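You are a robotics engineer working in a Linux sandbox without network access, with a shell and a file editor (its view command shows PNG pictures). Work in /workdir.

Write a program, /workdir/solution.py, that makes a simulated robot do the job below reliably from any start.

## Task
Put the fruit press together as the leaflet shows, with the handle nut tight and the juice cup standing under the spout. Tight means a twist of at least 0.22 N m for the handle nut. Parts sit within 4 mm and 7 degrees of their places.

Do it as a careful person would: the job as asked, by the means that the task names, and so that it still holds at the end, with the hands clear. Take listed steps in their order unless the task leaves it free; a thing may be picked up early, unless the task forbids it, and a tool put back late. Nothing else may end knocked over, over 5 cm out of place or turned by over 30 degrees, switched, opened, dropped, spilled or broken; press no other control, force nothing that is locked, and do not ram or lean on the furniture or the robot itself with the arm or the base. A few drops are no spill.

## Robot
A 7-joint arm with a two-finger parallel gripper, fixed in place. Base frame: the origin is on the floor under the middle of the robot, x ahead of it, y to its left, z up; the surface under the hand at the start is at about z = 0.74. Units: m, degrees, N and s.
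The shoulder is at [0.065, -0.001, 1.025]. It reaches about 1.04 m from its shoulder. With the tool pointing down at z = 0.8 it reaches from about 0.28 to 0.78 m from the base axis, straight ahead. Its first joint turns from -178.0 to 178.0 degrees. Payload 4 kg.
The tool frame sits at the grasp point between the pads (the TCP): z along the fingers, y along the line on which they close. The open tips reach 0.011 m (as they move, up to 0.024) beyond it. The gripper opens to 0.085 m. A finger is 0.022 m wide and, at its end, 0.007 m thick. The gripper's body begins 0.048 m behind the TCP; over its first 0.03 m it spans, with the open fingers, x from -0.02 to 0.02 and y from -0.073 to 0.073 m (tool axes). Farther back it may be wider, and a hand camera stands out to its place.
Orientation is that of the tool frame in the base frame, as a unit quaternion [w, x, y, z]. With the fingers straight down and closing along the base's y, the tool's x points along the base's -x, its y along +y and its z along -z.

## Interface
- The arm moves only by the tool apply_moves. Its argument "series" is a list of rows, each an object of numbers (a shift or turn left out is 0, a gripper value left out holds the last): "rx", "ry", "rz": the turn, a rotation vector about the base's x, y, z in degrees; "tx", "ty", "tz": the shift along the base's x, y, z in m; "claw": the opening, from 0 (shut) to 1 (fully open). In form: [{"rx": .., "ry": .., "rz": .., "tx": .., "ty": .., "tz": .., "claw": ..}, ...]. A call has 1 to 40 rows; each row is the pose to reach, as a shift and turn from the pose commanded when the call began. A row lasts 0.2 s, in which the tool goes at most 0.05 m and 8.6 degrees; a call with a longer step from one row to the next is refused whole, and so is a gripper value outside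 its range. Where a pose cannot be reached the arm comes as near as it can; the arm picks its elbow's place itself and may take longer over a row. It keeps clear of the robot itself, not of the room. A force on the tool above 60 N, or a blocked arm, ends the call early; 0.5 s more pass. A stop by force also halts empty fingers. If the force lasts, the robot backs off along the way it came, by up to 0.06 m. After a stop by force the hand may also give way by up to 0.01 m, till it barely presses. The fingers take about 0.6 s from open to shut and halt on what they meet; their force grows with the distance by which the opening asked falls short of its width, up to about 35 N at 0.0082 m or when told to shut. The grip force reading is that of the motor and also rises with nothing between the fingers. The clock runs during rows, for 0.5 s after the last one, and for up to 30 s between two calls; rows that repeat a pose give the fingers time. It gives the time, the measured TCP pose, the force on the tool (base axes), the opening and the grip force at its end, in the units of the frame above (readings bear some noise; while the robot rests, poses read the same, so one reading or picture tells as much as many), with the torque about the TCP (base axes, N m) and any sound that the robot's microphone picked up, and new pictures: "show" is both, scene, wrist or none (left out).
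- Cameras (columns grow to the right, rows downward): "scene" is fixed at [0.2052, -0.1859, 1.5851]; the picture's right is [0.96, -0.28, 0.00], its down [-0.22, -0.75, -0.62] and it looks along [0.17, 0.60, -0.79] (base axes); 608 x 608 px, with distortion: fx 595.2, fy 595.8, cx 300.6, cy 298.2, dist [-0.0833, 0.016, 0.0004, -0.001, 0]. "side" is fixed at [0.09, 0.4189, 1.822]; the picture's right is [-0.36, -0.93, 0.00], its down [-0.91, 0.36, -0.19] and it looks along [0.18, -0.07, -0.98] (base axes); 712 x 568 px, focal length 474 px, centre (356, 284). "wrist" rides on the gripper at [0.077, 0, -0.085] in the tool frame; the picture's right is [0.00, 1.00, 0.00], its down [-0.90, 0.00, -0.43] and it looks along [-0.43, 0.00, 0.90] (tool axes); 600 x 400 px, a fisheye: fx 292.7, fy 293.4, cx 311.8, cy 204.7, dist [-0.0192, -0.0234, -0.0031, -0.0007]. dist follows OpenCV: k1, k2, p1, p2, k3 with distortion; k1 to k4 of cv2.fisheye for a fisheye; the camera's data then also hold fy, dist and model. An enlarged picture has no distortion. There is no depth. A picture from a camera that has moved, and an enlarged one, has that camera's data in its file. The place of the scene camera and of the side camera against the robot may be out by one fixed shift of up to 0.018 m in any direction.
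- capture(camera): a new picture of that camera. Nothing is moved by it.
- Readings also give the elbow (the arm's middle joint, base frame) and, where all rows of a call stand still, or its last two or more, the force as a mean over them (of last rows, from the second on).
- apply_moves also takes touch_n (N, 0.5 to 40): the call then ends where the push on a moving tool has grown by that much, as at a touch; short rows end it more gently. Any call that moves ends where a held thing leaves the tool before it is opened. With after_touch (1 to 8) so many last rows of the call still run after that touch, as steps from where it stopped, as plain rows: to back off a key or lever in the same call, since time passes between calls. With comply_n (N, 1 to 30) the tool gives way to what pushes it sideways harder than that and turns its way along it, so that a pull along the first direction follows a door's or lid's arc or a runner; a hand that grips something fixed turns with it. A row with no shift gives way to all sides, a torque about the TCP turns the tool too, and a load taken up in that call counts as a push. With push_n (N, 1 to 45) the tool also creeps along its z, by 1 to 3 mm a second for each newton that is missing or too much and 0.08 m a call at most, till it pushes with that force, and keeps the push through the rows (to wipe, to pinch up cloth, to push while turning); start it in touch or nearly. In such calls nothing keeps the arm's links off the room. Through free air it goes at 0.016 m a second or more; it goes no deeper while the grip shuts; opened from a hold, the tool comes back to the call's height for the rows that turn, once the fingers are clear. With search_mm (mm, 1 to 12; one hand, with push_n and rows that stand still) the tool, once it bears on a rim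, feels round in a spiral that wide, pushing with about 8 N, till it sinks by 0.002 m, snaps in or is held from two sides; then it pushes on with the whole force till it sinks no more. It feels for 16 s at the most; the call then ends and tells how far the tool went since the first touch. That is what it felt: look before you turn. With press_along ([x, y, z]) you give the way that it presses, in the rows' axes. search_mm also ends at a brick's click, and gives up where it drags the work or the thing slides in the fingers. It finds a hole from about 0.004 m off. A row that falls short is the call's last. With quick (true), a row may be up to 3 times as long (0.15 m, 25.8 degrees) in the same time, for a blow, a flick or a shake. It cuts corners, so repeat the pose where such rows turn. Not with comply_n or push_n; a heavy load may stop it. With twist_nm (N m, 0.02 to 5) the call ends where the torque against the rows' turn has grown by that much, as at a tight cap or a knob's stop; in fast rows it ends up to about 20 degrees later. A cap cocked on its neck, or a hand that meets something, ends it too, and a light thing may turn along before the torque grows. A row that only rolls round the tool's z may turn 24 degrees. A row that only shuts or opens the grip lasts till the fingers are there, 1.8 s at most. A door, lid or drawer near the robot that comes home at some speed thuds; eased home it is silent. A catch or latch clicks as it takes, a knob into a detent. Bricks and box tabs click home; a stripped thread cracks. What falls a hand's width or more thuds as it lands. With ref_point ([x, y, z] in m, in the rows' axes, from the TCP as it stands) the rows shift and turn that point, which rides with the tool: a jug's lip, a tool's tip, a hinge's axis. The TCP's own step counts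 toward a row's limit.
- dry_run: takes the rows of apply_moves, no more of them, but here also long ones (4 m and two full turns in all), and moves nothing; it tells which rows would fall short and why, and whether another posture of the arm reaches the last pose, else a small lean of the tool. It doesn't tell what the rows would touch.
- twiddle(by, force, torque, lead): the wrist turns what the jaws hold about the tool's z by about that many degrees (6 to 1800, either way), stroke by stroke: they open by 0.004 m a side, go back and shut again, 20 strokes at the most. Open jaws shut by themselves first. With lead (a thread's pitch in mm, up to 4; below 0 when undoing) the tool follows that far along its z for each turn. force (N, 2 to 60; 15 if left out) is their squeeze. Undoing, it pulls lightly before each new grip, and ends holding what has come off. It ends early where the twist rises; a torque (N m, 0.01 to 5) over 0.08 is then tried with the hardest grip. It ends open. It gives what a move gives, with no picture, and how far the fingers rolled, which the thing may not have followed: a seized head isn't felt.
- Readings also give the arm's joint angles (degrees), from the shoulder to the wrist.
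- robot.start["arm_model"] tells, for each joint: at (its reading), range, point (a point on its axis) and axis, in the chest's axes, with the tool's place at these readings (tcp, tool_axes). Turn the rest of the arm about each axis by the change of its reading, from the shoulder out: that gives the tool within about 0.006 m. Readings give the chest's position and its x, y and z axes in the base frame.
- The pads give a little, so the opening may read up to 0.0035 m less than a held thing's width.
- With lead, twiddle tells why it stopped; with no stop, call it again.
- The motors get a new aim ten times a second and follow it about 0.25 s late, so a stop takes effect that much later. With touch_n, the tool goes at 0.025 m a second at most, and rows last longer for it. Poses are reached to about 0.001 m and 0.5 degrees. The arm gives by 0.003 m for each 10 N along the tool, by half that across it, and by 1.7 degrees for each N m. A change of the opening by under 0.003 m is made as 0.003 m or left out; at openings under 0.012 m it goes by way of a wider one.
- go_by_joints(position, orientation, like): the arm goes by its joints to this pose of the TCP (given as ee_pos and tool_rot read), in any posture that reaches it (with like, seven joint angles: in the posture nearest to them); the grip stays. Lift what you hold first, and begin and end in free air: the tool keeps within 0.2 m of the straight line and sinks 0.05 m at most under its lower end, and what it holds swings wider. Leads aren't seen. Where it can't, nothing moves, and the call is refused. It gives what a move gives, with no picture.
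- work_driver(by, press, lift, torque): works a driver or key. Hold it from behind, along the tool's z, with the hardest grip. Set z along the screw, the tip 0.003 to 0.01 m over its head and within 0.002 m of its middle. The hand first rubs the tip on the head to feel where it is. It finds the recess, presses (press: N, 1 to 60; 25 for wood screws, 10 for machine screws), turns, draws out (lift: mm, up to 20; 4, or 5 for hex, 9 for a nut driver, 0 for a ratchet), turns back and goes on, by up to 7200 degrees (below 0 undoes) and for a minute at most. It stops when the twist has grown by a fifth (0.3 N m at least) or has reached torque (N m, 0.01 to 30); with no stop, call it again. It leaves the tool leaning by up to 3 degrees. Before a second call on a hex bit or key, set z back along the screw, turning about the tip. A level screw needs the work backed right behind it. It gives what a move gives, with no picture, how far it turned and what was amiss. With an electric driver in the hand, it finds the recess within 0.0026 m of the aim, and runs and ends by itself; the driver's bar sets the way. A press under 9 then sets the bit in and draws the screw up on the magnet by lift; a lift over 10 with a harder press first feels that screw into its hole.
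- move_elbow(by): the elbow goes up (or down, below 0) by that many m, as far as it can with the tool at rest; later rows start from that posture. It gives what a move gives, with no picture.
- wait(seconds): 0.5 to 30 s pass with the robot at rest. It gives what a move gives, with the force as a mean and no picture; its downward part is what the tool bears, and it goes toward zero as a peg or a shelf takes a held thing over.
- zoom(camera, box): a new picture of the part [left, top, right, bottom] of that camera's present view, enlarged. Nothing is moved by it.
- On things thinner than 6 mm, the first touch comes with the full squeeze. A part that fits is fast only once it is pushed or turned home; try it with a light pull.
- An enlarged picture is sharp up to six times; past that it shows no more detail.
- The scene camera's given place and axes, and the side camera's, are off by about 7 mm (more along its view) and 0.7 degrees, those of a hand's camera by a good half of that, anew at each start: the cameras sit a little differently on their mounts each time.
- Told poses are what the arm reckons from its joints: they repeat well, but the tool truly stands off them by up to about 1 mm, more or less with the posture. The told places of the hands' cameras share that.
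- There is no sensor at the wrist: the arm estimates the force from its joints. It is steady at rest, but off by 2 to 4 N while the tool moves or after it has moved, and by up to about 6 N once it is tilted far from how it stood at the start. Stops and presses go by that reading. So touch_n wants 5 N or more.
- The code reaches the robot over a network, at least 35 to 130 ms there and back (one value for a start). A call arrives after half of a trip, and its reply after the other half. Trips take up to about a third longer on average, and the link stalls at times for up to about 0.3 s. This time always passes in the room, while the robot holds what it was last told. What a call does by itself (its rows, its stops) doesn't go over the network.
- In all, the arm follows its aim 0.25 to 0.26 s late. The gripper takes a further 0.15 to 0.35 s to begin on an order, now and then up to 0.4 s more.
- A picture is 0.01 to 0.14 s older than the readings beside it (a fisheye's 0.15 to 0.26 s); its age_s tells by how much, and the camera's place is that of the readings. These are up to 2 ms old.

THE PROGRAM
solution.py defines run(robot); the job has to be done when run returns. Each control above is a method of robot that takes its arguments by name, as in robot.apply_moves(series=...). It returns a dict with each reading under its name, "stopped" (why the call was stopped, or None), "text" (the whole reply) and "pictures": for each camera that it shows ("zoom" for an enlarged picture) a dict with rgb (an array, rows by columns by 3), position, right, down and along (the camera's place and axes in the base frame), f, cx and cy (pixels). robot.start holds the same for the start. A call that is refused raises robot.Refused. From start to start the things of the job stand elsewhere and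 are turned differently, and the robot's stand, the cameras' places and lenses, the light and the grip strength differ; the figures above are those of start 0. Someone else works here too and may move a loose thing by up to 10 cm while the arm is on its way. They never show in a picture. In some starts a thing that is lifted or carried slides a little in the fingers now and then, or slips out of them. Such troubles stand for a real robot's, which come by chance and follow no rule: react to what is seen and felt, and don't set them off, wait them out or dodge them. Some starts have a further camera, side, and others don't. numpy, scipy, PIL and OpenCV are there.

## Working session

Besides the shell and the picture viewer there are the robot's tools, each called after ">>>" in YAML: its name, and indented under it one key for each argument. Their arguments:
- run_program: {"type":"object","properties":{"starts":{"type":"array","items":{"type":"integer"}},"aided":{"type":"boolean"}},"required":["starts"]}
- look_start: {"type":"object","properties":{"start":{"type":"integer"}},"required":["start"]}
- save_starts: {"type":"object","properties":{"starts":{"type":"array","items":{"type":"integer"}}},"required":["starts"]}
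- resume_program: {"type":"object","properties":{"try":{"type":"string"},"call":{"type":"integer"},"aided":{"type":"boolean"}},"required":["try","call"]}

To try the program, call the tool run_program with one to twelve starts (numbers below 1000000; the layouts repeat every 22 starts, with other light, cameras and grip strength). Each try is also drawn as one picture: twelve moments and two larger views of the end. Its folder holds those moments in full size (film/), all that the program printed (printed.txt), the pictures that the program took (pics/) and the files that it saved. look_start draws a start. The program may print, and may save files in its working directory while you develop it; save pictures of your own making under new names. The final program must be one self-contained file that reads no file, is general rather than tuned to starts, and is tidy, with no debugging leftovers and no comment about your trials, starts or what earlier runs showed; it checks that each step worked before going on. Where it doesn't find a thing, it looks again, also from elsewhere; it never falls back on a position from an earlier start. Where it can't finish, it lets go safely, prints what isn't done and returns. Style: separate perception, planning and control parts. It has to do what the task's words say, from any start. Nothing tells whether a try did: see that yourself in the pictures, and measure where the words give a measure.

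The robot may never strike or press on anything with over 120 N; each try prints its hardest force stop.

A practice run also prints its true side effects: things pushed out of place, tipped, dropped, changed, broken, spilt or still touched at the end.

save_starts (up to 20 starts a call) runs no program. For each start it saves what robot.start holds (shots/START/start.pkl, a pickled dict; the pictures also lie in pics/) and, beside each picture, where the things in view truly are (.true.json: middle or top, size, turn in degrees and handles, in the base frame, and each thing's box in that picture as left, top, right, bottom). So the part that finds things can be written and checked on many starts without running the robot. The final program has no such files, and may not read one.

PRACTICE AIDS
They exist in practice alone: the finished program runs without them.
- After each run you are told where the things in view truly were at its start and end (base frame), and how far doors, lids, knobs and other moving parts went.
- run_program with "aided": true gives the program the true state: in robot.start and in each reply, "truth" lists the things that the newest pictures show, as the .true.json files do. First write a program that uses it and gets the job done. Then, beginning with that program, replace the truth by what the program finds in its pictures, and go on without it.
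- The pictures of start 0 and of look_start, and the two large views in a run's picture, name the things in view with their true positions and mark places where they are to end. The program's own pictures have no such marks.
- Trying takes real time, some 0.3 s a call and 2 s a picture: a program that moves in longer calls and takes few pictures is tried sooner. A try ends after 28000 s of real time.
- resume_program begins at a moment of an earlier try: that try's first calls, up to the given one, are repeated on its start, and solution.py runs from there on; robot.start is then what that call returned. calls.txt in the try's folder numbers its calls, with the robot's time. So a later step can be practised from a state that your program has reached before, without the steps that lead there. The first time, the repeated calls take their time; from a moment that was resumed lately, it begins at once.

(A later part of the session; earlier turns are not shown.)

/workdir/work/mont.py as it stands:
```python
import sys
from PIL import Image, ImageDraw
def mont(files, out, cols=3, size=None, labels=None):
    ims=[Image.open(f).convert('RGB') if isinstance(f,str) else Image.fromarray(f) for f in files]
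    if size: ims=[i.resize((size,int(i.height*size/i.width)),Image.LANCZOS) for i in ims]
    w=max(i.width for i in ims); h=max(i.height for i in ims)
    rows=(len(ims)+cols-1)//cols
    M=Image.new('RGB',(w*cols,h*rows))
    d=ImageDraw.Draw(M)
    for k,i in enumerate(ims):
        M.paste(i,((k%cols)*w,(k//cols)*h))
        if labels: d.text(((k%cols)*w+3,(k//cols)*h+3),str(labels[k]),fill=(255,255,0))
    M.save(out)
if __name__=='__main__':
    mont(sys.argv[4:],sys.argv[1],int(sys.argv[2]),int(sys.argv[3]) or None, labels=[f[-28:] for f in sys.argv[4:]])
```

>>> run_program:
  starts: [48,52,59,60]

```text
start 48: the program ran to its end; ended at 1210 s after 548 calls; force stops 0; side effects: none; picture: runs/024_start48/film.png
truly, at the start (base frame, m): press base middle [0.361, 0.403, 0.839], turned -47.0 degrees; socket ring middle [0.205, 0.737, 0.756], turned 131.0 degrees; top hoop middle [0.042, 0.615, 0.756], turned 135.0 degrees; stave middle [0.4, 0.216, 0.785], turned -45.0 degrees; stave middle [0.438, 0.177, 0.785], turned -45.0 degrees; stave middle [0.477, 0.138, 0.785], turned -45.0 degrees; stave middle [0.516, 0.099, 0.785], turned -45.0 degrees; stave middle [0.555, 0.06, 0.785], turned -45.0 degrees; stave middle [0.445, 0.262, 0.785], turned -45.0 degrees; stave middle [0.484, 0.223, 0.785], turned -45.0 degrees; stave middle [0.523, 0.184, 0.785], turned -45.0 degrees; stave middle [0.562, 0.145, 0.785], turned -45.0 degrees; stave middle [0.601, 0.106, 0.785], turned -45.0 degrees; drain disc middle [0.102, 0.462, 0.76], turned 64.0 degrees; pressing plate middle [0.203, 0.534, 0.762], turned -138.0 degrees; spacer block middle [0.466, 0.079, 0.755], turned -49.0 degrees
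truly, at the end (base frame, m): press base middle [0.361, 0.403, 0.839], turned -47.0 degrees; socket ring middle [0.386, 0.427, 0.82], turned 133.0 degrees; top hoop middle [0.387, 0.427, 0.884], turned 134.0 degrees; stave middle [0.433, 0.45, 0.852], turned 115.0 degrees; stave middle [0.437, 0.418, 0.852], turned 79.0 degrees; stave middle [0.422, 0.389, 0.852], turned 44.0 degrees; stave middle [0.393, 0.375, 0.852], turned 7.0 degrees; stave middle [0.362, 0.381, 0.852], turned -29.0 degrees; stave middle [0.411, 0.473, 0.852], turned -29.0 degrees; stave middle [0.38, 0.478, 0.852], turned -172.0 degrees; stave middle [0.351, 0.465, 0.852], turned 44.0 degrees; stave middle [0.335, 0.437, 0.852], turned 79.0 degrees; stave middle [0.339, 0.405, 0.852], turned 117.0 degrees; drain disc middle [0.386, 0.427, 0.824], turned -6.0 degrees; pressing plate middle [0.386, 0.425, 0.85], turned -127.0 degrees; spacer block middle [0.386, 0.427, 0.904], turned 104.0 degrees
The press is assembled, the handle nut is tight and the cup stands under the spout.

start 52: the program ran to its end; ended at 612 s after 273 calls; force stops 0; side effects: none; picture: runs/024_start52/film.png
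truly, at the start (base frame, m): press base middle [0.372, 0.435, 0.839], turned -45.0 degrees; socket ring middle [0.136, 0.773, 0.756], turned 138.0 degrees; top hoop middle [0.079, 0.602, 0.756], turned 134.0 degrees; stave middle [0.4, 0.216, 0.785], turned -45.0 degrees; stave middle [0.438, 0.177, 0.785], turned -45.0 degrees; stave middle [0.477, 0.138, 0.785], turned -45.0 degrees; stave middle [0.516, 0.099, 0.785], turned -45.0 degrees; stave middle [0.555, 0.06, 0.785], turned -45.0 degrees; stave middle [0.445, 0.262, 0.785], turned -45.0 degrees; stave middle [0.484, 0.223, 0.785], turned -45.0 degrees; stave middle [0.523, 0.184, 0.785], turned -45.0 degrees; stave middle [0.562, 0.145, 0.785], turned -45.0 degrees; stave middle [0.601, 0.106, 0.785], turned -45.0 degrees; drain disc middle [0.165, 0.476, 0.76], turned -27.0 degrees; pressing plate middle [0.276, 0.608, 0.762], turned 169.0 degrees; spacer block middle [0.347, 0.192, 0.754], turned -170.0 degrees
truly, at the end (base frame, m): press base middle [0.372, 0.435, 0.839], turned -45.0 degrees; socket ring middle [0.397, 0.459, 0.82], turned 134.0 degrees; top hoop middle [0.079, 0.602, 0.756], turned 134.0 degrees; stave middle [0.443, 0.483, 0.853], turned 116.0 degrees; stave middle [0.448, 0.451, 0.853], turned 80.0 degrees; stave middle [0.434, 0.422, 0.853], turned 44.0 degrees; stave middle [0.345, 0.469, 0.853], turned 80.0 degrees; stave middle [0.35, 0.437, 0.853], turned 116.0 degrees; stave middle [0.421, 0.506, 0.853], turned -28.0 degrees; stave middle [0.39, 0.511, 0.853], turned -172.0 degrees; stave middle [0.36, 0.497, 0.853], turned 44.0 degrees; stave middle [0.361, 0.254, 0.745], turned 140.0 degrees; stave middle [0.405, 0.408, 0.853], turned 8.0 degrees; drain disc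 middle [0.396, 0.46, 0.824], turned -114.0 degrees; pressing plate middle [0.276, 0.608, 0.762], turned 169.0 degrees; spacer block middle [0.347, 0.191, 0.754], turned -170.0 degrees
Trying again: the drain disc slipped out of the hand.
Trying again: the stave slipped out of the hand.
Trying again: the fingers didn't close on the stave.
Trying again: the stave can't be taken as planned.
Stopped: there is no stave that the hand can get at.
Not done: stave, top hoop, pressing plate, spacer block, spacer block, spacer block, washer, handle nut, juice cup

start 59: the program ran to its end; ended at 1282 s after 571 calls; force stops 0; side effects: none; picture: runs/024_start59/film.png
truly, at the start (base frame, m): press base middle [0.39, 0.46, 0.839], turned -48.0 degrees; socket ring middle [0.146, 0.819, 0.756], turned -136.0 degrees; top hoop middle [0.078, 0.651, 0.756], turned 135.0 degrees; stave middle [0.435, 0.251, 0.785], turned -45.0 degrees; stave middle [0.474, 0.212, 0.785], turned -45.0 degrees; stave middle [0.513, 0.173, 0.785], turned -45.0 degrees; stave middle [0.552, 0.134, 0.785], turned -45.0 degrees; stave middle [0.59, 0.095, 0.785], turned -45.0 degrees; stave middle [0.481, 0.297, 0.785], turned -45.0 degrees; stave middle [0.52, 0.258, 0.785], turned -45.0 degrees; stave middle [0.559, 0.219, 0.785], turned -45.0 degrees; stave middle [0.598, 0.18, 0.785], turned -45.0 degrees; stave middle [0.636, 0.141, 0.785], turned -45.0 degrees; drain disc middle [0.144, 0.486, 0.76], turned 138.0 degrees; pressing plate middle [0.293, 0.624, 0.762], turned -159.0 degrees; spacer block middle [0.569, 0.301, 0.756], turned 63.0 degrees
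truly, at the end (base frame, m): press base middle [0.39, 0.46, 0.839], turned -48.0 degrees; socket ring middle [0.416, 0.483, 0.82], turned 132.0 degrees; top hoop middle [0.417, 0.483, 0.884], turned 132.0 degrees; stave middle [0.464, 0.505, 0.852], turned 114.0 degrees; stave middle [0.467, 0.472, 0.852], turned 78.0 degrees; stave middle [0.451, 0.444, 0.852], turned 42.0 degrees; stave middle [0.422, 0.431, 0.852], turned 7.0 degrees; stave middle [0.391, 0.437, 0.852], turned -30.0 degrees; stave middle [0.441, 0.528, 0.852], turned -30.0 degrees; stave middle [0.411, 0.535, 0.852], turned -174.0 degrees; stave middle [0.381, 0.522, 0.852], turned 43.0 degrees; stave middle [0.365, 0.493, 0.852], turned 78.0 degrees; stave middle [0.368, 0.462, 0.852], turned 115.0 degrees; drain disc middle [0.416, 0.482, 0.824], turned 83.0 degrees; pressing plate middle [0.415, 0.484, 0.85], turned -142.0 degrees; spacer block middle [0.416, 0.483, 0.872], turned 45.0 degrees
Trying again: the washer slipped out of the hand.
The press is assembled, the handle nut is tight and the cup stands under the spout.

start 60: the program ran to its end; ended at 1181 s after 554 calls; force stops 0; side effects: none; picture: runs/024_start60/film.png
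truly, at the start (base frame, m): press base middle [0.348, 0.421, 0.839], turned -48.0 degrees; socket ring middle [0.09, 0.726, 0.756], turned -32.0 degrees; top hoop middle [0.007, 0.58, 0.756], turned 135.0 degrees; stave middle [0.373, 0.181, 0.785], turned -44.0 degrees; stave middle [0.412, 0.143, 0.785], turned -44.0 degrees; stave middle [0.451, 0.104, 0.785], turned -44.0 degrees; stave middle [0.491, 0.066, 0.785], turned -44.0 degrees; stave middle [0.53, 0.028, 0.785], turned -44.0 degrees; stave middle [0.418, 0.228, 0.785], turned -44.0 degrees; stave middle [0.457, 0.189, 0.785], turned -44.0 degrees; stave middle [0.497, 0.151, 0.785], turned -44.0 degrees; stave middle [0.536, 0.113, 0.785], turned -44.0 degrees; stave middle [0.576, 0.074, 0.785], turned -44.0 degrees; drain disc middle [0.07, 0.425, 0.76], turned -43.0 degrees; pressing plate middle [0.156, 0.545, 0.762], turned -137.0 degrees; spacer block middle [0.435, 0.294, 0.756], turned -46.0 degrees
truly, at the end (base frame, m): press base middle [0.348, 0.421, 0.839], turned -48.0 degrees; socket ring middle [0.373, 0.444, 0.82], turned -48.0 degrees; top hoop middle [0.373, 0.445, 0.884], turned 116.0 degrees; stave middle [0.42, 0.465, 0.852], turned 112.0 degrees; stave middle [0.424, 0.433, 0.852], turned 78.0 degrees; stave middle [0.407, 0.406, 0.852], turned 42.0 degrees; stave middle [0.378, 0.393, 0.852], turned 4.0 degrees; stave middle [0.347, 0.4, 0.852], turned -30.0 degrees; stave middle [0.399, 0.49, 0.852], turned -30.0 degrees; stave middle [0.368, 0.497, 0.852], turned 6.0 degrees; stave middle [0.338, 0.484, 0.852], turned 42.0 degrees; stave middle [0.322, 0.456, 0.852], turned 78.0 degrees; stave middle [0.325, 0.424, 0.852], turned 113.0 degrees; drain disc middle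 [0.372, 0.443, 0.824], turned -142.0 degrees; pressing plate middle [0.373, 0.444, 0.85], turned -123.0 degrees; spacer block middle [0.373, 0.445, 0.872], turned -14.0 degrees
The stave was held up 11 mm above its seat.
The press is assembled, the handle nut is tight and the cup stands under the spout.
```

```bash
cd /workdir; ls runs/024_start52; grep -n "STEP" runs/024_start52/log.txt | tail -3; tail -70 runs/024_start52/log.txt | cut -c1-330
```

```text
calls.txt
cases
film
film.png
fits
log.txt
pics
printed.txt
solution.py
state0.pkl
state1.pkl
state10.pkl
state11.pkl
state2.pkl
state3.pkl
state4.pkl
state5.pkl
state6.pkl
state7.pkl
state8.pkl
state9.pkl
track.txt
172:[473|c221] STEP 9 stave
187:[506|c239] STEP 10 stave
203:[542|c258] STEP 11 stave
[430|c198]   v066 rerefit stave [350.0 239.2 745.6] y142.4 t89.9 s0.76/0.76 n144 d[-0.0, 0.0, -0.5] r[0.3, 0.2, -0.1]
[430|c198]   plan L90- w73 dep9 d0 c5.1 PARK tw 0.0 q [43, 37, 3, 113, -4, 30, -74]
[430|c199]   ! apply_moves {'touch_n': 8.0} contact_force: [-1.8, 2.1, 2.8] | finger_gap: 0.085 | joint angles: [42.9, 39.8, 3.2, 113.0, -4.2, 27.5, -74.2] | stopped in row 11: the force on the tool changed by as much as was asked; the commanded pose now lies on the row's line, as far along as the tool got
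[439|c202]   X grip the fingers didn't close on the stave
[444|c205]   v067 rerefit stave [517.2 99.5 749.8] y134.9 t0.1 s0.93/0.93 n86 d[-0.5, 3.3, 5.7] r[0.1, -0.1, -0.3]
[447|c207]   v068 rerefit stave [516.9 99.4 748.9] y135.0 t0.1 s0.80/0.80 n98 d[-0.3, -0.1, -0.8] r[0.0, -0.1, 0.1]
[447|c207]   plan L10+ w10 dep7 d0 c1.4 tw 0.0 q [27, 31, 12, 105, 4, 40, -64]
[451|c209]   gripped gap 10.1 force 25.7 F[-1.4, 0.1, 0.1]
[460|c212]   v069 held stave [339.1 423.4 966.4] y-100.1 t0.2 s0.83/0.83 n67 d[0.1, 0.1, -0.1] r[-0.0, -0.1, 0.0]
[460|c213]   v070 refit_press ring [397.3 460.1 813.1] y134.4 t0.0 s0.77/0.77 n197 d[-0.1, 0.2, 1.1] r[-0.0, -0.0, 0.2]
[463|c215]   v071 held stave [346.2 472.3 839.9] y-100.2 t1.7 s0.89/0.89 n65 d[1.1, 0.1, -1.7] r[0.5, 1.5, 0.7]
[463|c216]   v072 refit_press ring [397.0 460.4 813.0] y134.4 t0.1 s0.73/0.73 n88 d[-0.3, 0.2, 1.0] r[0.1, 0.1, 0.0]
[463|c216]     seen e[-0.5, 0.7, 22.0] r[0.4, 0.1, -0.0]
[463|c216]   place L10+ w10 dep7 d0 c1.4 q [44, 33, -20, 87, 9, 52, 16]
[463|c216]     pre  e[-0.5, 0.7, 22.0] r[0.4, 0.1, -0.0]
[468|c217]     post e[-0.4, 0.1, -0.3] r[-0.1, 0.0, -0.0] False
[468|c217]   lowered True h -0.3 F[-1.3, -0.1, 3.7]
[473|c221]   v073 inspect stave [346.0 469.4 816.4] y-99.6 t0.4 s0.93/0.93 n70 d[-0.4, 0.5, 0.3] r[-0.1, -0.5, -0.0]
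[473|c221] STEP 9 stave
[479|c223]   v074 rerefit stave [602.0 106.3 749.7] y135.0 t0.0 s0.87/0.87 n77 d[-0.2, 0.2, 3.1] r[0.0, -0.0, 0.2]
[482|c225]   v075 rerefit stave [602.1 106.4 749.1] y135.0 t0.1 s0.80/0.80 n98 d[0.0, 0.1, -0.6] r[-0.0, -0.1, 0.1]
[482|c225]   plan L10+ w10 dep7 d0 c1.4 tw 0.0 q [26, 40, 15, 87, -2, 49, -58]
[486|c227]   gripped gap 10.1 force 25.7 F[-1.2, 0.7, 0.3]
[493|c230]   v076 held stave [358.4 402.1 963.1] y-171.8 t0.6 s0.89/0.89 n67 d[-0.5, 0.1, 3.2] r[0.0, -0.6, 0.0]
[493|c231]   v077 refit_press ring [397.0 459.6 812.4] y134.3 t0.1 s0.72/0.72 n200 d[0.1, -0.8, 0.4] r[-0.1, 0.0, -0.1]
[496|c233]   v078 held stave [404.4 408.1 837.3] y-171.7 t0.1 s0.88/0.88 n55 d[0.0, 0.1, -0.1] r[-0.0, 0.0, -0.0]
[496|c234]   v079 refit_press ring [397.3 459.8 812.2] y134.5 t0.1 s0.68/0.68 n80 d[0.3, 0.2, 0.3] r[-0.1, 0.0, 0.1]
[496|c234]     seen e[0.7, -0.0, 21.9] r[-0.2, 0.0, -0.2]
[496|c234]   place L11+ w10 dep7 d0 c1.4 q [55, 30, 2, 88, 8, 54, -50]
[496|c234]     pre  e[0.7, -0.0, 21.9] r[-0.2, 0.0, -0.2]
[501|c235]     post e[-0.2, -0.5, 0.6] r[-0.1, -0.0, -0.3] False
[501|c235]   lowered True h 0.6 F[-1.4, -1.6, 4.5]
[506|c239]   v080 inspect stave [407.0 409.3 817.2] y-171.7 t1.4 s0.93/0.93 n76 d[0.4, 0.1, 1.9] r[0.7, -1.3, -0.2]
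[506|c239] STEP 10 stave
[510|c241]   v081 rerefit stave [556.0 60.3 749.1] y135.1 t0.1 s0.93/0.93 n105 d[-1.5, 4.6, 5.8] r[0.1, 0.0, -0.4]
[513|c243]   v082 rerefit stave [556.2 60.4 749.1] y135.0 t0.1 s0.78/0.78 n119 d[0.2, 0.1, 0.1] r[0.1, -0.0, -0.1]
[513|c243]   v082 rerefit stave [556.7 60.1 749.4] y134.9 t0.4 s0.76/0.76 n127 d[0.3, 0.0, 0.3] r[-0.2, -0.4, -0.2]
[513|c243]   plan L0- w10 dep7 d0 c1.5 tw 0.0 q [15, 37, 13, 92, -10, 52, -43]
[518|c245]   gripped gap 10.1 force 25.8 F[0.1, 1.1, -0.4]
[528|c249]   v083 held stave [360.1 418.4 965.5] y-64.1 t0.3 s0.90/0.90 n84 d[-0.2, 0.1, 0.2] r[0.0, -0.2, 0.1]
[528|c250]   v084 refit_press ring [397.2 460.0 813.0] y134.5 t0.1 s0.66/0.66 n146 d[-0.1, 0.4, 1.0] r[-0.1, 0.0, 0.0]
[532|c252]   v085 held stave [351.1 436.5 837.4] y-64.5 t0.3 s0.88/0.88 n79 d[-0.1, 0.0, 0.1] r[0.3, 0.0, 0.9]
[532|c253]   v086 refit_press ring [396.8 460.2 813.2] y134.5 t0.1 s0.66/0.66 n102 d[-0.4, 0.3, 1.2] r[-0.0, -0.1, -0.0]
[532|c253]     seen e[0.8, 0.9, 21.4] r[0.1, -0.2, -0.1]
[532|c253]   place L0+ w10 dep7 d0 c1.5 q [43, 37, -23, 80, 15, 66, 49]
[532|c253]     pre  e[0.8, 0.9, 21.4] r[0.1, -0.2, -0.1]
[536|c254]     post e[-0.2, -0.0, -0.3] r[-0.0, -0.3, -0.1] False
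[536|c254]   lowered True h -0.3 F[-1.9, -1.2, 3.6]
[542|c258]   v087 inspect stave [349.4 437.6 816.8] y-63.8 t0.6 s0.90/0.90 n86 d[-0.0, 0.4, 0.7] r[0.2, 0.6, -0.3]
[542|c258] STEP 11 stave
[545|c260]   v088 rerefit stave [391.2 290.8 747.4] y-40.1 t90.0 s0.54/0.54 n144 d[-7.1, -5.8, 1.7] r[-0.0, -0.0, -2.6]
[545|c260]   v088 rerefit stave [392.9 288.3 738.3] y-40.2 t87.8 s0.62/0.62 n137 d[-5.9, -7.9, -4.5] r[-8.5, -7.0, -2.8]
[545|c260]   X approach the stave can't be taken as planned
[545|c260]   > search
[553|c262]   v089 fallen stave 12s ['[337.3 226.9 752.6] y140.0 t86.6 q0.71', '[337.3 226.8 751.0] y140.0 t88.5 q0.70', '[337.8 227.3 748.0] y140.0 t77.4 q0.64', '[338.7 228.8 758.4] y139.9 t76.1 q0.58']
[567|c264]   v090 reconfirm stave [337.1 226.0 745.8] y140.0 t90.0 s0.60/0.60 n149 d[-0.1, -0.9, -9.0] r[0.0, 0.0, -0.0]
[567|c264]   v090 reconfirm stave [336.7 226.7 744.0] y139.9 t89.1 s0.79/0.79 n147 d[-0.3, -0.3, -11.9] r[2.3, 6.7, 0.0]
[567|c264]   confirm True [336.7 226.7 744.0] y139.9 t89.1 q0.66
[567|c264]   > search
[572|c266]   v091 fallen stave 12s ['[337.3 226.6 752.4] y140.0 t86.1 q0.73', '[337.1 226.3 750.4] y139.9 t91.0 q0.69', '[337.9 226.9 747.6] y139.7 t76.9 q0.66', '[338.3 227.7 751.3] y139.9 t71.4 q0.62']
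[587|c268]   v092 reconfirm stave [337.5 225.8 746.1] y139.9 t90.0 s0.76/0.76 n156 d[0.4, -0.9, -8.8] r[0.0, 0.0, -0.1]
[587|c268]   v092 reconfirm stave [336.8 226.4 746.0] y139.9 t90.5 s0.73/0.73 n150 d[-0.4, -0.1, -12.1] r[3.8, 11.5, 0.3]
[587|c268]   confirm True [337.5 225.8 746.1] y139.9 t90.0 q0.74
[587|c268]   > search
[592|c270]   v093 fallen stave 12s ['[337.1 226.4 750.9] y140.0 t85.8 q0.73', '[336.9 226.2 749.9] y139.9 t91.1 q0.70', '[337.7 226.9 746.4] y140.0 t75.6 q0.66', '[338.2 227.6 750.6] y139.9 t70.6 q0.62', '[340.4 230.8 776.1] y140.1 t57.6 q0.60']
[606|c272]   v094 reconfirm stave [337.2 225.9 746.8] y140.0 t90.0 s0.75/0.75 n156 d[0.2, -0.6, -6.8] r[0.0, 0.0, -0.0]
[606|c272]   v094 reconfirm stave [337.2 225.9 747.0] y140.0 t90.3 s0.75/0.75 n155 d[0.2, -0.4, -9.7] r[-2.3, 4.3, 0.1]
[606|c272]   confirm True [337.2 225.9 746.8] y140.0 t90.0 q0.73
[606|c272]   X pick there is no stave that the hand can get at
[612|c273] END 11
```

View /workdir/runs/024_start52/film.png

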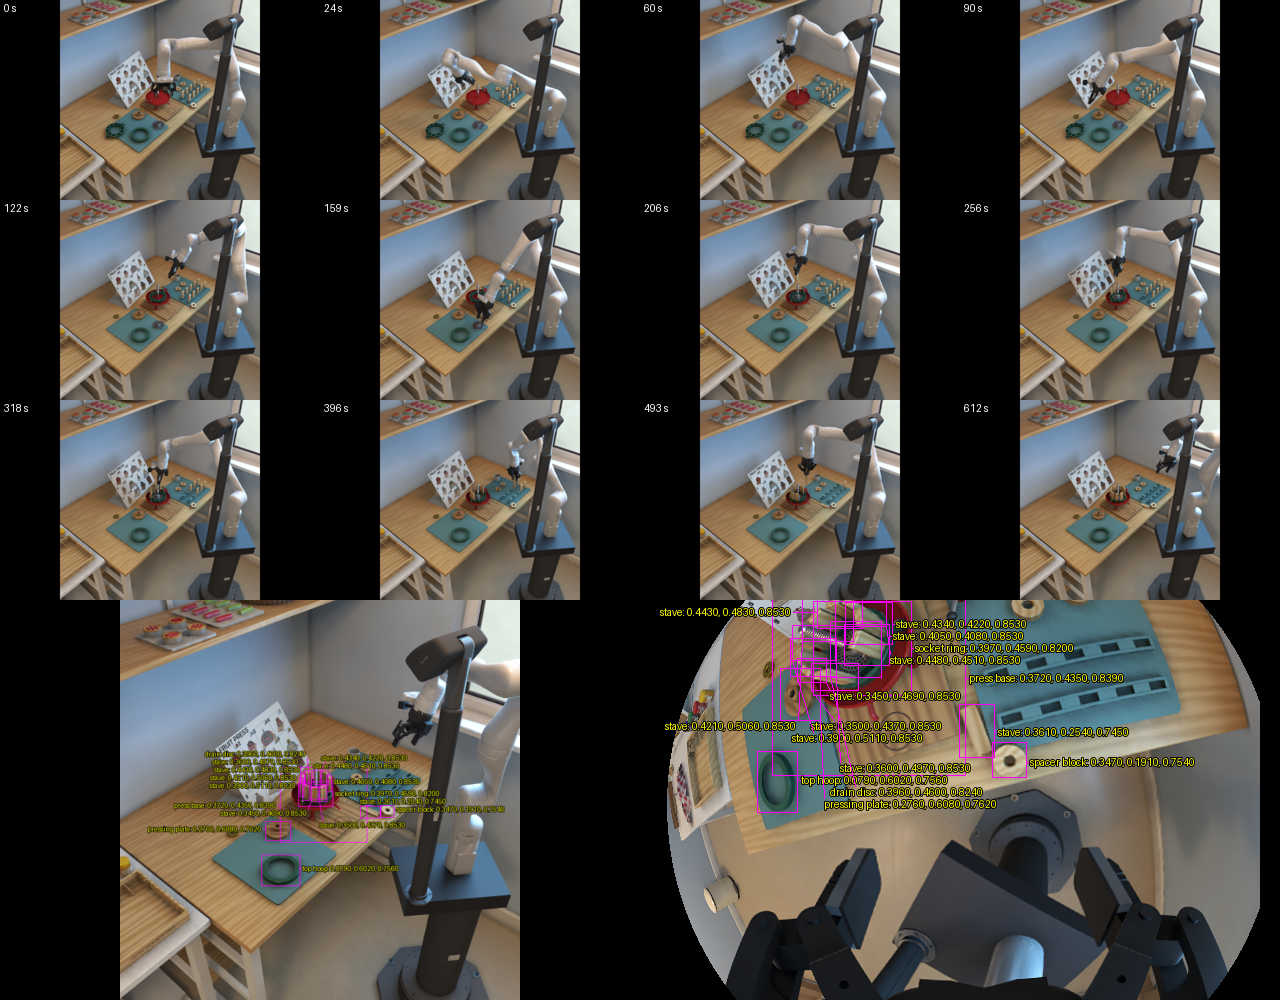

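```bash
cd /workdir; sed -n 135,160p runs/024_start52/log.txt | cut -c1-420; sed -n 275,283p src/f_plan.py
```

```text
[380|c177]     pre  e[-0.3, 0.1, 21.4] r[0.1, 0.2, -0.1]
[384|c178]     post e[-0.5, 0.5, 0.5] r[0.2, 0.1, -0.1] False
[384|c178]   lowered True h 0.5 F[-0.6, -1.1, 4.8]
[389|c182]   v060 inspect stave [434.6 423.3 816.7] y-136.1 t0.6 s0.90/0.90 n77 d[0.5, -0.2, 1.1] r[0.6, -0.3, -0.2]
[389|c182] STEP 8 stave
[394|c184]   v061 rerefit stave [562.7 145.4 749.6] y135.0 t0.0 s0.90/0.90 n74 d[-1.5, 2.4, 4.7] r[0.0, -0.0, 0.2]
[396|c186]   v062 rerefit stave [562.9 145.4 749.1] y135.1 t0.1 s0.81/0.81 n95 d[0.1, 0.0, -0.5] r[0.0, -0.1, 0.1]
[396|c186]   plan L10+ w10 dep7 d0 c1.4 tw 0.0 q [39, 38, 27, 93, -10, 47, -57]
[400|c188]   gripped gap 10.1 force 25.8 F[-2.2, 1.3, 0.1]
[403|c190]   ! apply_moves {} contact_force: [-0.8, 0.7, 0.2] | finger_gap: 0.0 | joint angles: [44.8, 21.6, 14.3, 78.6, -1.1, 71.1, -25.7] | heard: thud | stopped in row 10: the held thing left the tool; the commanded pose is now the measured one
[406|c190]   X move the stave slipped out of the hand
[406|c190]   > search
[408|c192]   v063 fallen stave 9s ['[349.6 239.4 748.7] y142.5 t93.6 q0.69', '[350.0 240.2 748.0] y142.4 t83.1 q0.63', '[350.8 241.0 749.1] y142.4 t77.8 q0.61', '[355.7 243.4 767.5] y142.5 t78.0 q0.54']
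[420|c194]   v064 reconfirm stave [349.5 239.1 746.3] y142.5 t90.0 s0.73/0.73 n152 d[0.3, -0.5, -0.0] r[-0.0, -0.0, -0.2]
[420|c194]   v064 reconfirm stave [349.6 239.1 745.9] y142.5 t89.7 s0.73/0.73 n151 d[0.5, -0.5, 2.2] r[-0.8, -7.4, -0.2]
[420|c194]   confirm True [349.5 239.1 746.3] y142.5 t90.0 q0.66
[426|c196]   v065 rerefit stave [350.1 239.2 746.2] y142.5 t90.0 s0.75/0.75 n143 d[0.5, 0.1, -0.1] r[0.0, 0.0, 0.0]
[426|c196]   v065 rerefit stave [350.0 239.5 744.7] y141.7 t85.8 s0.77/0.77 n158 d[1.2, -0.4, 3.9] r[3.5, -2.4, -0.8]
[430|c198]   v066 rerefit stave [350.0 239.2 745.7] y142.5 t90.0 s0.76/0.76 n143 d[-0.0, 0.0, -0.5] r[0.1, 0.1, -0.0]
[430|c198]   v066 rerefit stave [350.0 239.2 745.6] y142.4 t89.9 s0.76/0.76 n144 d[-0.0, 0.0, -0.5] r[0.3, 0.2, -0.1]
[430|c198]   plan L90- w73 dep9 d0 c5.1 PARK tw 0.0 q [43, 37, 3, 113, -4, 30, -74]
[430|c199]   ! apply_moves {'touch_n': 8.0} contact_force: [-1.8, 2.1, 2.8] | finger_gap: 0.085 | joint angles: [42.9, 39.8, 3.2, 113.0, -4.2, 27.5, -74.2] | stopped in row 11: the force on the tool changed by as much as was asked; the commanded pose now lies on the row's line, as far along as the tool got
[439|c202]   X grip the fingers didn't close on the stave
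[444|c205]   v067 rerefit stave [517.2 99.5 749.8] y134.9 t0.1 s0.93/0.93 n86 d[-0.5, 3.3, 5.7] r[0.1, -0.1, -0.3]
[447|c207]   v068 rerefit stave [516.9 99.4 748.9] y135.0 t0.1 s0.80/0.80 n98 d[-0.3, -0.1, -0.8] r[0.0, -0.1, 0.1]
[447|c207]   plan L10+ w10 dep7 d0 c1.4 tw 0.0 q [27, 31, 12, 105, 4, 40, -64]
    def parkings(self, shape):
        """Steps that set a part down where another has lain, to take it anew: upright, or else lying."""
        world, room = self.world, max(shape.radius, shape.height / 2) + 12 * MM
        spots = [shift(*item.pose[:3, 3]) for item in world.vacated
                 if item.shape is not STAVE and tilt(item.pose) < 2.0 and item.pose[2, 3] < world.table + 11 * MM
                 and np.linalg.norm(world.cloud(item.centre) - item.centre, axis=1).min(initial=1.0) > room]
        lying = [spot @ shape.resting(turn("z", yaw) @ turn("y", 90.0) @ turn("z", roll), 0.0)
                 for spot, yaw, roll in product(spots, range(0, 360, 20), (0, 90)) if shape is STAVE]
        return [Step(shape, spots, 10 * MM, anchor=None), Step(shape, lying, 10 * MM, anchor=None, spin=False)]
```

```bash
cd /workdir; cat src/d_find.py; cat work/t7.py; cat work/t16.py
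```

```text
# ======================================================================================
# Perception: finding things, and keeping track of them
# ======================================================================================

TABLE_GUESS = 0.74
CONVINCING = 0.45       # support above which a fit near an expected pose is believed

TINTS = {
    "": lambda light, a, b: True,
    "red": lambda light, a, b: (a > 16) & (a > 0.9 * b) & (b > 0),
    "warm": lambda light, a, b: (a > -0.08 * light) & (a < 0.8 * b) & (b > 4),
    "grey": lambda light, a, b: (np.abs(a) < 7) & (b < 11),
    "pale": lambda light, a, b: (light > 35) & (a > -0.09 * light) & (b < 0.12 * light),
}


def tinted(tint, lab):
    return TINTS[tint](*np.moveaxis(lab, -1, 0))


@dataclass(eq=False)
class Item:
    shape: Shape
    pose: np.ndarray
    quality: float = 1.0
    missed: list = field(default_factory=list)      # tool poses from which gripping it has failed

    @property
    def centre(self):
        return moved(self.pose, self.shape.middle)

    @property
    def hull(self):
        return moved(self.pose, self.shape.hull)

    @property
    def solids(self):
        return [solid.at(self.pose) for solid in self.shape.solids]

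    def descriptions(self):
        """Its pose and, for a stave that lies, the same with the other end as the top."""
        end_for_end = self.pose @ shift(z=self.shape.height) @ turn("y", 180.0)
        return [self.pose, end_for_end] if self.shape is STAVE and tilt(self.pose) > 30.0 else [self.pose]

    def overlaps(self, other):
        return np.linalg.norm(self.centre - other.centre) < 0.8 * (self.shape.radius + other.shape.radius)


def red_pan(view, table):
    """Roughly where the press's red pan stands, or None if the view shows no such patch."""
    count, _, stats, middles = cv2.connectedComponentsWithStats(tinted("red", view.lab).astype(np.uint8))
    if count < 2:
        return None
    largest = stats[1:, cv2.CC_STAT_AREA].argmax() + 1
    point = view.on_level(middles[largest], table + PAN_FLOOR)
    return point if stats[largest, cv2.CC_STAT_AREA] * view.pixel_size(point) ** 2 > (60 * MM) ** 2 else None


def spot_base(view, table, mounted=()):
    """The best fit of the press base anywhere in the view; mounted are the solids on it, in its frame."""
    rims = np.vstack(BASE.edges[:2])[::2]
    guesses = [guess for _, pose in TopView.whole(view, table + PAN_FLOOR).spot(rims, [shift(z=table)], 1)
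               for guess in best_yaw(BASE, pose, view, 4)]
    fits = [locate(BASE, guess, [view], spread(3, 6, 0.3, 2), [solid.at(guess) for solid in mounted], tries=1)
            for guess in guesses]
    return max(fits, key=lambda fit: fit.support, default=Fit(np.eye(4), 0.0))


def top_outline(shape, pose):
    """Some of the edges that show from straight above. The ring's slots are left out, so any turn of it will do."""
    if shape is RING:
        return np.vstack(shape.edges[:2])[::2]
    eye = moved(inverse(pose), pose[:3, 3] + UP)
    edges = shape.outline(eye)
    shown = ~np.any([solid.cuts(edges[:, :3], eye, -0.4 * MM) for solid in shape.solids], axis=0)
    edges = edges[shown & (moved(pose, edges[:, :3])[:, 2] > moved(pose, shape.hull)[:, 2].min() + 3 * MM)]
    return edges[::len(edges) // 80 + 1]


def standing(shape):
    """The turns in which a part is looked for when it stands upright."""
    return [turn("z", yaw) for yaw in np.arange(0.0, 1.0 if shape is RING else shape.period or 1.0, 9.0)]


def toppled(shape):
    """Sets of turns in which a part may lie or lean after a fall; those of one set differ in yaw alone."""
    if shape is STAVE:
        slopes = [(turn("y", 90.0 - rise) @ turn("z", roll), np.arange(0.0, 360.0 if rise else 180.0, 7.5))
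                  for rise in (0.0, 20.0, 42.0, 65.0) for roll in (0.0, 90.0)]
    else:
        slopes = [(turn("y", slope), np.arange(0.0, 360.0, 30.0)) for slope in (18.0, 40.0)]
    return [[turn("z", yaw) @ slope for yaw in yaws] for slope, yaws in slopes]


def sightings(top, shape, turns, level, count):
    """Where the top view suggests the part, resting at the level in one of the turns: (score, item) pairs."""
    poses = [shape.resting(rotation, level) for rotation in turns]
    return [(score, Item(shape, pose)) for score, pose in top.spot(top_outline(shape, poses[0]), poses, count)]


def judge(shape, fit, view):
    """How credible a fit is: by its edges, by how much of it shows and by its colour."""
    pixels = view.project(moved(fit.pose, shape.pivot + 0.85 * (shape.edges[0][::3, :3] - shape.pivot)))
    colour = np.median(view.sample(view.lab, pixels[None])[0], axis=0)
    shown = min(fit.seen / (0.4 * len(shape.outline(moved(inverse(fit.pose), view.eye)))), 1.0)
    return (fit.support + fit.weakest) / 2 * shown * (1.0 if tinted(shape.tint, colour) else 0.6)


def examine(item, view, scatter, blockers):
    """The sighting fitted to the view, with its quality."""
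    shape = item.shape
    guess = best_yaw(shape, item.pose, view)[0] if shape is RING else item.pose
    fit = locate(shape, guess, [view], scatter, blockers, tries=1)
    return Item(shape, fit.pose, judge(shape, fit, view))


def detect(view, shapes, level, blockers=()):
    """The parts of the given shapes that the view shows standing at about that level."""
    top, found = TopView.whole(view, level + 0.02), []
    candidates = [pair for shape in shapes for pair in sightings(top, shape, standing(shape), level, 2 * KIT[shape] + 1)]
    for score, item in sorted(candidates, key=lambda pair: -pair[0]):
        if score > 0.3 and not any(item.overlaps(other) and other.quality > 0.75 for other in found):
            found.append(examine(item, view, spread(2, 2, 0.5, 5) if item.shape is STAVE else spread(2, 4, 5, 5), blockers))
    return [item for item in found if item.quality > 0.5 and abs(item.hull[:, 2].min() - level) < 14 * MM]


def detect_fallen(view, shape, world):
    """Where the view may show a part that has fallen, in any pose and also on the press; the likeliest first."""
    table, press = TopView.whole(view, world.table + 0.02), TopView(view, world.base.centre, BASE.radius)
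    floors = [(table, 4 * MM), (table, 20 * MM)]
    if view.contains(view.project(world.base.centre)):
        floors += [(press, level) for level in (76 * MM, 92 * MM, 150 * MM)]
    candidates = [pair for (top, level), turns in product(floors, [standing(shape), *toppled(shape)])
                  for pair in sightings(top, shape, turns, world.table + level, 2 + KIT[shape])]
    candidates = [item for _, item in sorted(candidates, key=lambda pair: -pair[0]) if world.has_room_for(item, 4 * MM)]
    found = [examine(item, view, spread(3, 3, 6, 6), world.blockers(item.centre)) for item in candidates[:14]]
    return sorted((item for item in found if item.quality > 0.5 and world.has_room_for(item, 4 * MM)),
                  key=lambda item: -item.quality)


def relocate(item, views, blockers, slack):
    """A known part's fit, within some mm of slack: it rests flat unless a tilted pose fits clearly better."""
    shape, side = item.shape, nearest_axis(item.pose[2, :3])
    flat = swung(item.pose, item.pose[:3, :3] @ side, UP, item.centre)
    scatter = np.r_[np.full(3, slack * MM), np.radians(1.4 * slack * np.abs(side) + 0.05)]
    fit = locate(shape, flat, views, scatter, blockers)
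    if fit.support < 0.78:
        tilted = locate(shape, item.pose, views, spread(slack, slack, 1.7 * slack, 1.4 * slack), blockers)
        return tilted if tilted.support > fit.support + 0.06 else fit
    return fit


def locate_held(shape, grip, view, blockers):
    """The fit of a part that the tool was last known to hold at the grip pose, in the part's frame."""
    near, far = spread(1.2, 1.2, 2.5, 2), spread(4, 5, 9, 5)
    if shape is STAVE:      # with its faces flat on the pads it can do little but slide and swivel between them
        across = nearest_axis(grip[:3, 1])
        grip = shift(*across * (across @ (shape.middle - grip[:3, 3]))) @ swung(grip, grip[:3, 1], across, grip[:3, 3])
        fixed = np.r_[across != 0, across == 0]
        near, far = (np.where(fixed, spread(0.8, 0.8, 0.8, 0.8), scatter) for scatter in (near, far))
    guess = view.tool @ inverse(grip)
    fit = locate(shape, guess, [view], near, blockers)
    if fit.support < 0.7:
        slid = locate(shape, guess, [view], far, blockers)
        return slid if slid.support > fit.support + 0.05 else fit
    return fit


def sits_as(item, fit):
    """Whether the fit shows the part upright in the place where it belongs."""
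    offset = (moved(fit.pose, item.shape.middle) - item.centre) * [1.0, 1.0, 0.7]     # height is the least certain
    return fit.support > 0.5 and np.linalg.norm(offset) < 3.5 * MM and tilt(fit.pose) < 6.5


def find_leaflet(views, guess):
    """The leaflet's solid, placed where it covers the most pale pixels; None if it isn't in the views."""
    across, along = np.meshgrid(np.linspace(-1.15, 1.15, 16), np.linspace(-1.2, 1.0, 14))
    points = moved(LEAFLET.pose, np.c_[0 * across.ravel(), across.ravel(), along.ravel()] * LEAFLET.half)
    signs = np.where(np.maximum(np.abs(across), np.abs(along)).ravel() <= 1.0, 1.0, -1.0)
    masks = [cv2.blur(np.where(tinted("pale", view.lab), 1.0, -1.0).astype(np.float32), (15, 15)) for view in views]
    random, best, score = np.random.default_rng(0), guess, 0.0
    for scale in (1.0, 0.4, 0.15, 0.05):
        trials = [nudged(best, change) for change in random.normal(size=(400, 6)) * spread(100, 0, 0, 15) * scale]
        placed = np.array([moved(pose, points) for pose in trials])
        scores = sum(view.sample(mask, view.project(placed).clip(-9, 9999)) @ signs for view, mask in zip(views, masks))
        if scores.max() > score:
            best, score = trials[scores.argmax()], scores.max()
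    return LEAFLET.at(best) if score > 0.2 * len(points) else None


class World:
    """What the robot believes about the table."""

    def __init__(self, base_pose):
        self.table = base_pose[2, 3]
        self.base = Item(BASE, levelled(base_pose, self.table))
        self.mounted, self.loose = [], []
        self.fixtures = []      # solids that are no parts: the leaflet and the rack
        self.vacated = []       # parts as they lay before they were picked up

    def anchor(self, shape):
        return next(item for item in [self.base] + self.mounted if item.shape is shape)

    def move_press(self, anchor, pose):
        """One part of the press has been seen at this pose; the rest goes with it."""
        change = pose @ inverse(anchor.pose)
        for item in [self.base] + self.mounted:
            item.pose = rigid(change @ item.pose)

    def level_press(self):
        self.move_press(self.base, levelled(self.base.pose, self.table))

    def loose_parts(self, shape):
        return [item for item in self.loose if item.shape is shape]

    def merge(self, found):
        """Take in sightings. Where they clash, or there are too many of a kind, the more credible stay."""
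        candidates, self.loose = self.loose + found, []
        for item in sorted(candidates, key=lambda item: -item.quality):
            taken = any(item.overlaps(other) for other in self.loose)
            if not taken and len(self.loose_parts(item.shape)) < KIT[item.shape]:
                self.loose.append(item)

    def has_room_for(self, item, slack):
        """Whether a part can be where it seems to be: above the table, and not inside anything known."""
        points = moved(item.pose, item.shape.cloud[::5])
        inside = np.any([points[:, 2] < self.table - slack]
                        + [solid.cuts(points, points, -slack / 2) for solid in self.blockers(item.centre)], axis=0)
        twin = any(other.shape is item.shape and np.linalg.norm(other.centre - item.centre) < 14 * MM
                   for other in self.mounted + self.loose)
        return inside.mean() < 0.12 and not twin

    def others(self, point, radius, without):
        items = [item for item in [self.base] + self.mounted + self.loose
                 if np.linalg.norm((item.centre - point)[:2]) < radius + 2 * item.shape.radius]
        return [item for item in items if without is None or not np.allclose(item.centre, without.centre)]

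    def blockers(self, point, without=None):
        """The solids that may hide something at the point from a camera above."""
        return [solid for item in self.others(point, 0.1, without) for solid in item.solids]

    def cloud(self, point, without=None):
        """Points on everything that a hand working at the point might hit."""
        points = [moved(item.pose, item.shape.cloud) for item in self.others(point, 0.3, without)]
        points = np.vstack(points + [solid.surface(6 * MM) for solid in self.fixtures] + [np.zeros((0, 3))])
        return points[np.linalg.norm(points - point, axis=1) < 0.38]
from dev import *
def load(path):
    S=pickle.load(open(path,'rb')); names={k.name:k for k in KIT}
    R=Reach.__new__(Reach); R.__dict__.update(S['reach'])
    W=World(S['base']); W.table=S['table']
    for key in ('mounted','loose','vacated'): setattr(W,key,[Item(names[n],p,q) for n,p,q in S[key]])
    W.fixtures=[Box(*b) for b in S['fixtures']]; P=Planner(W,R); P.area=S['area']
    return W,R,P
if __name__=='__main__':
  for s,out in ((0,0),(3,0),(7,0),(10,0),(7,.05),(7,.1)):
    W,R,P=load(f'../runs/011_start{s}/state18.pkl'); step=leaflet_steps()[18]
    if out: W.move_press(W.base,shift(*(out*compass(R.azimuth(W.base.centre))))@W.base.pose)
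    nut=[i for i in W.loose if i.shape is NUT][0]
    t=time.time(); p=P.transfer(nut,step,shift(.3,.3,1.1)@pointing_down(45,0))
    print(s,'r',round(R.radius(W.base.centre),3),p and (p.hold.kind,round(p.cost,2),R.posture(W.base.pose@p.seat@p.hold.pose).round()),round(time.time()-t,1))
    nut.pose=W.base.pose@p.seat@turn('z',-80); W.loose.remove(nut); W.mounted.append(nut); o=[]
    for k in range(5):
        t=time.time(); q=P.stroke(nut)
        o.append(f"{q.hold.kind[0]}/{q.hold.kind[3]} {q.step.twist:.0f} c{q.cost:.1f} j7 {R.posture(nut.pose@q.hold.pose)[6]:.0f} {time.time()-t:.1f}s"); nut.pose=nut.pose@turn('z',-q.step.twist)
    print('   ',' | '.join(o))
from case import *
import glob
def sq(grip,shape=STAVE):
    across = nearest_axis(grip[:3, 1])
    return across, shift(*across * (across @ (shape.middle - grip[:3, 3]))) @ swung(grip, grip[:3, 1], across, grip[:3, 3])
def ys(pose,tool):
    T=inverse(tool)@pose; return np.array([moved(T,np.array([0,0,z]))[1]*1000 for z in (0.075,0)]+[np.degrees(T[1,0])])
for s in sys.argv[1:]:
    print(s); rows=[]
    for f in sorted(glob.glob(f'../runs/021_start{s}/cases/*held_stave.pkl')):
        sh,c,V,B=case(f); v=V[0]
        if c['guess'][2,3]<0.9: continue
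        across,g=sq(inverse(c['guess'])@v.tool); guess=v.tool@inverse(g); fixed=np.r_[across!=0,across==0]
        o=[];r=[]
        for a,b in ((0.3,0.8),(1.0,0.5),(1.0,1.0)):
            fit=locate(sh,guess,[v],np.where(fixed,spread(a,a,b,b),spread(1.2,1.2,2.5,2)))
            o.append(f"{ys(fit.pose,v.tool).round(1)} s{fit.support:.2f}".ljust(28)); r.append(ys(fit.pose,v.tool))
        rows.append(r)
        if len(sys.argv)<3: print(f[-24:-15],f"n{fit.seen:.0f}",*o)
    rows=np.array(rows); print(len(rows),'median',np.median(rows,0).round(2).tolist(),'\n   sd',rows.std(0).round(2).tolist())
```

```bash
cd /workdir; python3 work/mont.py work/m.png 3 420 runs/024_start52/fits/v06[3-6].jpg runs/024_start52/fits/v088.jpg runs/024_start52/fits/v090.jpg; ls runs/024_start52/fits | tail -35 | tr '\n' ' '
```

```text
v060.jpg v061.jpg v062.jpg v063.jpg v064.jpg v065.jpg v066.jpg v067.jpg v068.jpg v069.jpg v070.jpg v071.jpg v072.jpg v073.jpg v074.jpg v075.jpg v076.jpg v077.jpg v078.jpg v079.jpg v080.jpg v081.jpg v082.jpg v083.jpg v084.jpg v085.jpg v086.jpg v087.jpg v088.jpg v089.jpg v090.jpg v091.jpg v092.jpg v093.jpg v094.jpg 
```

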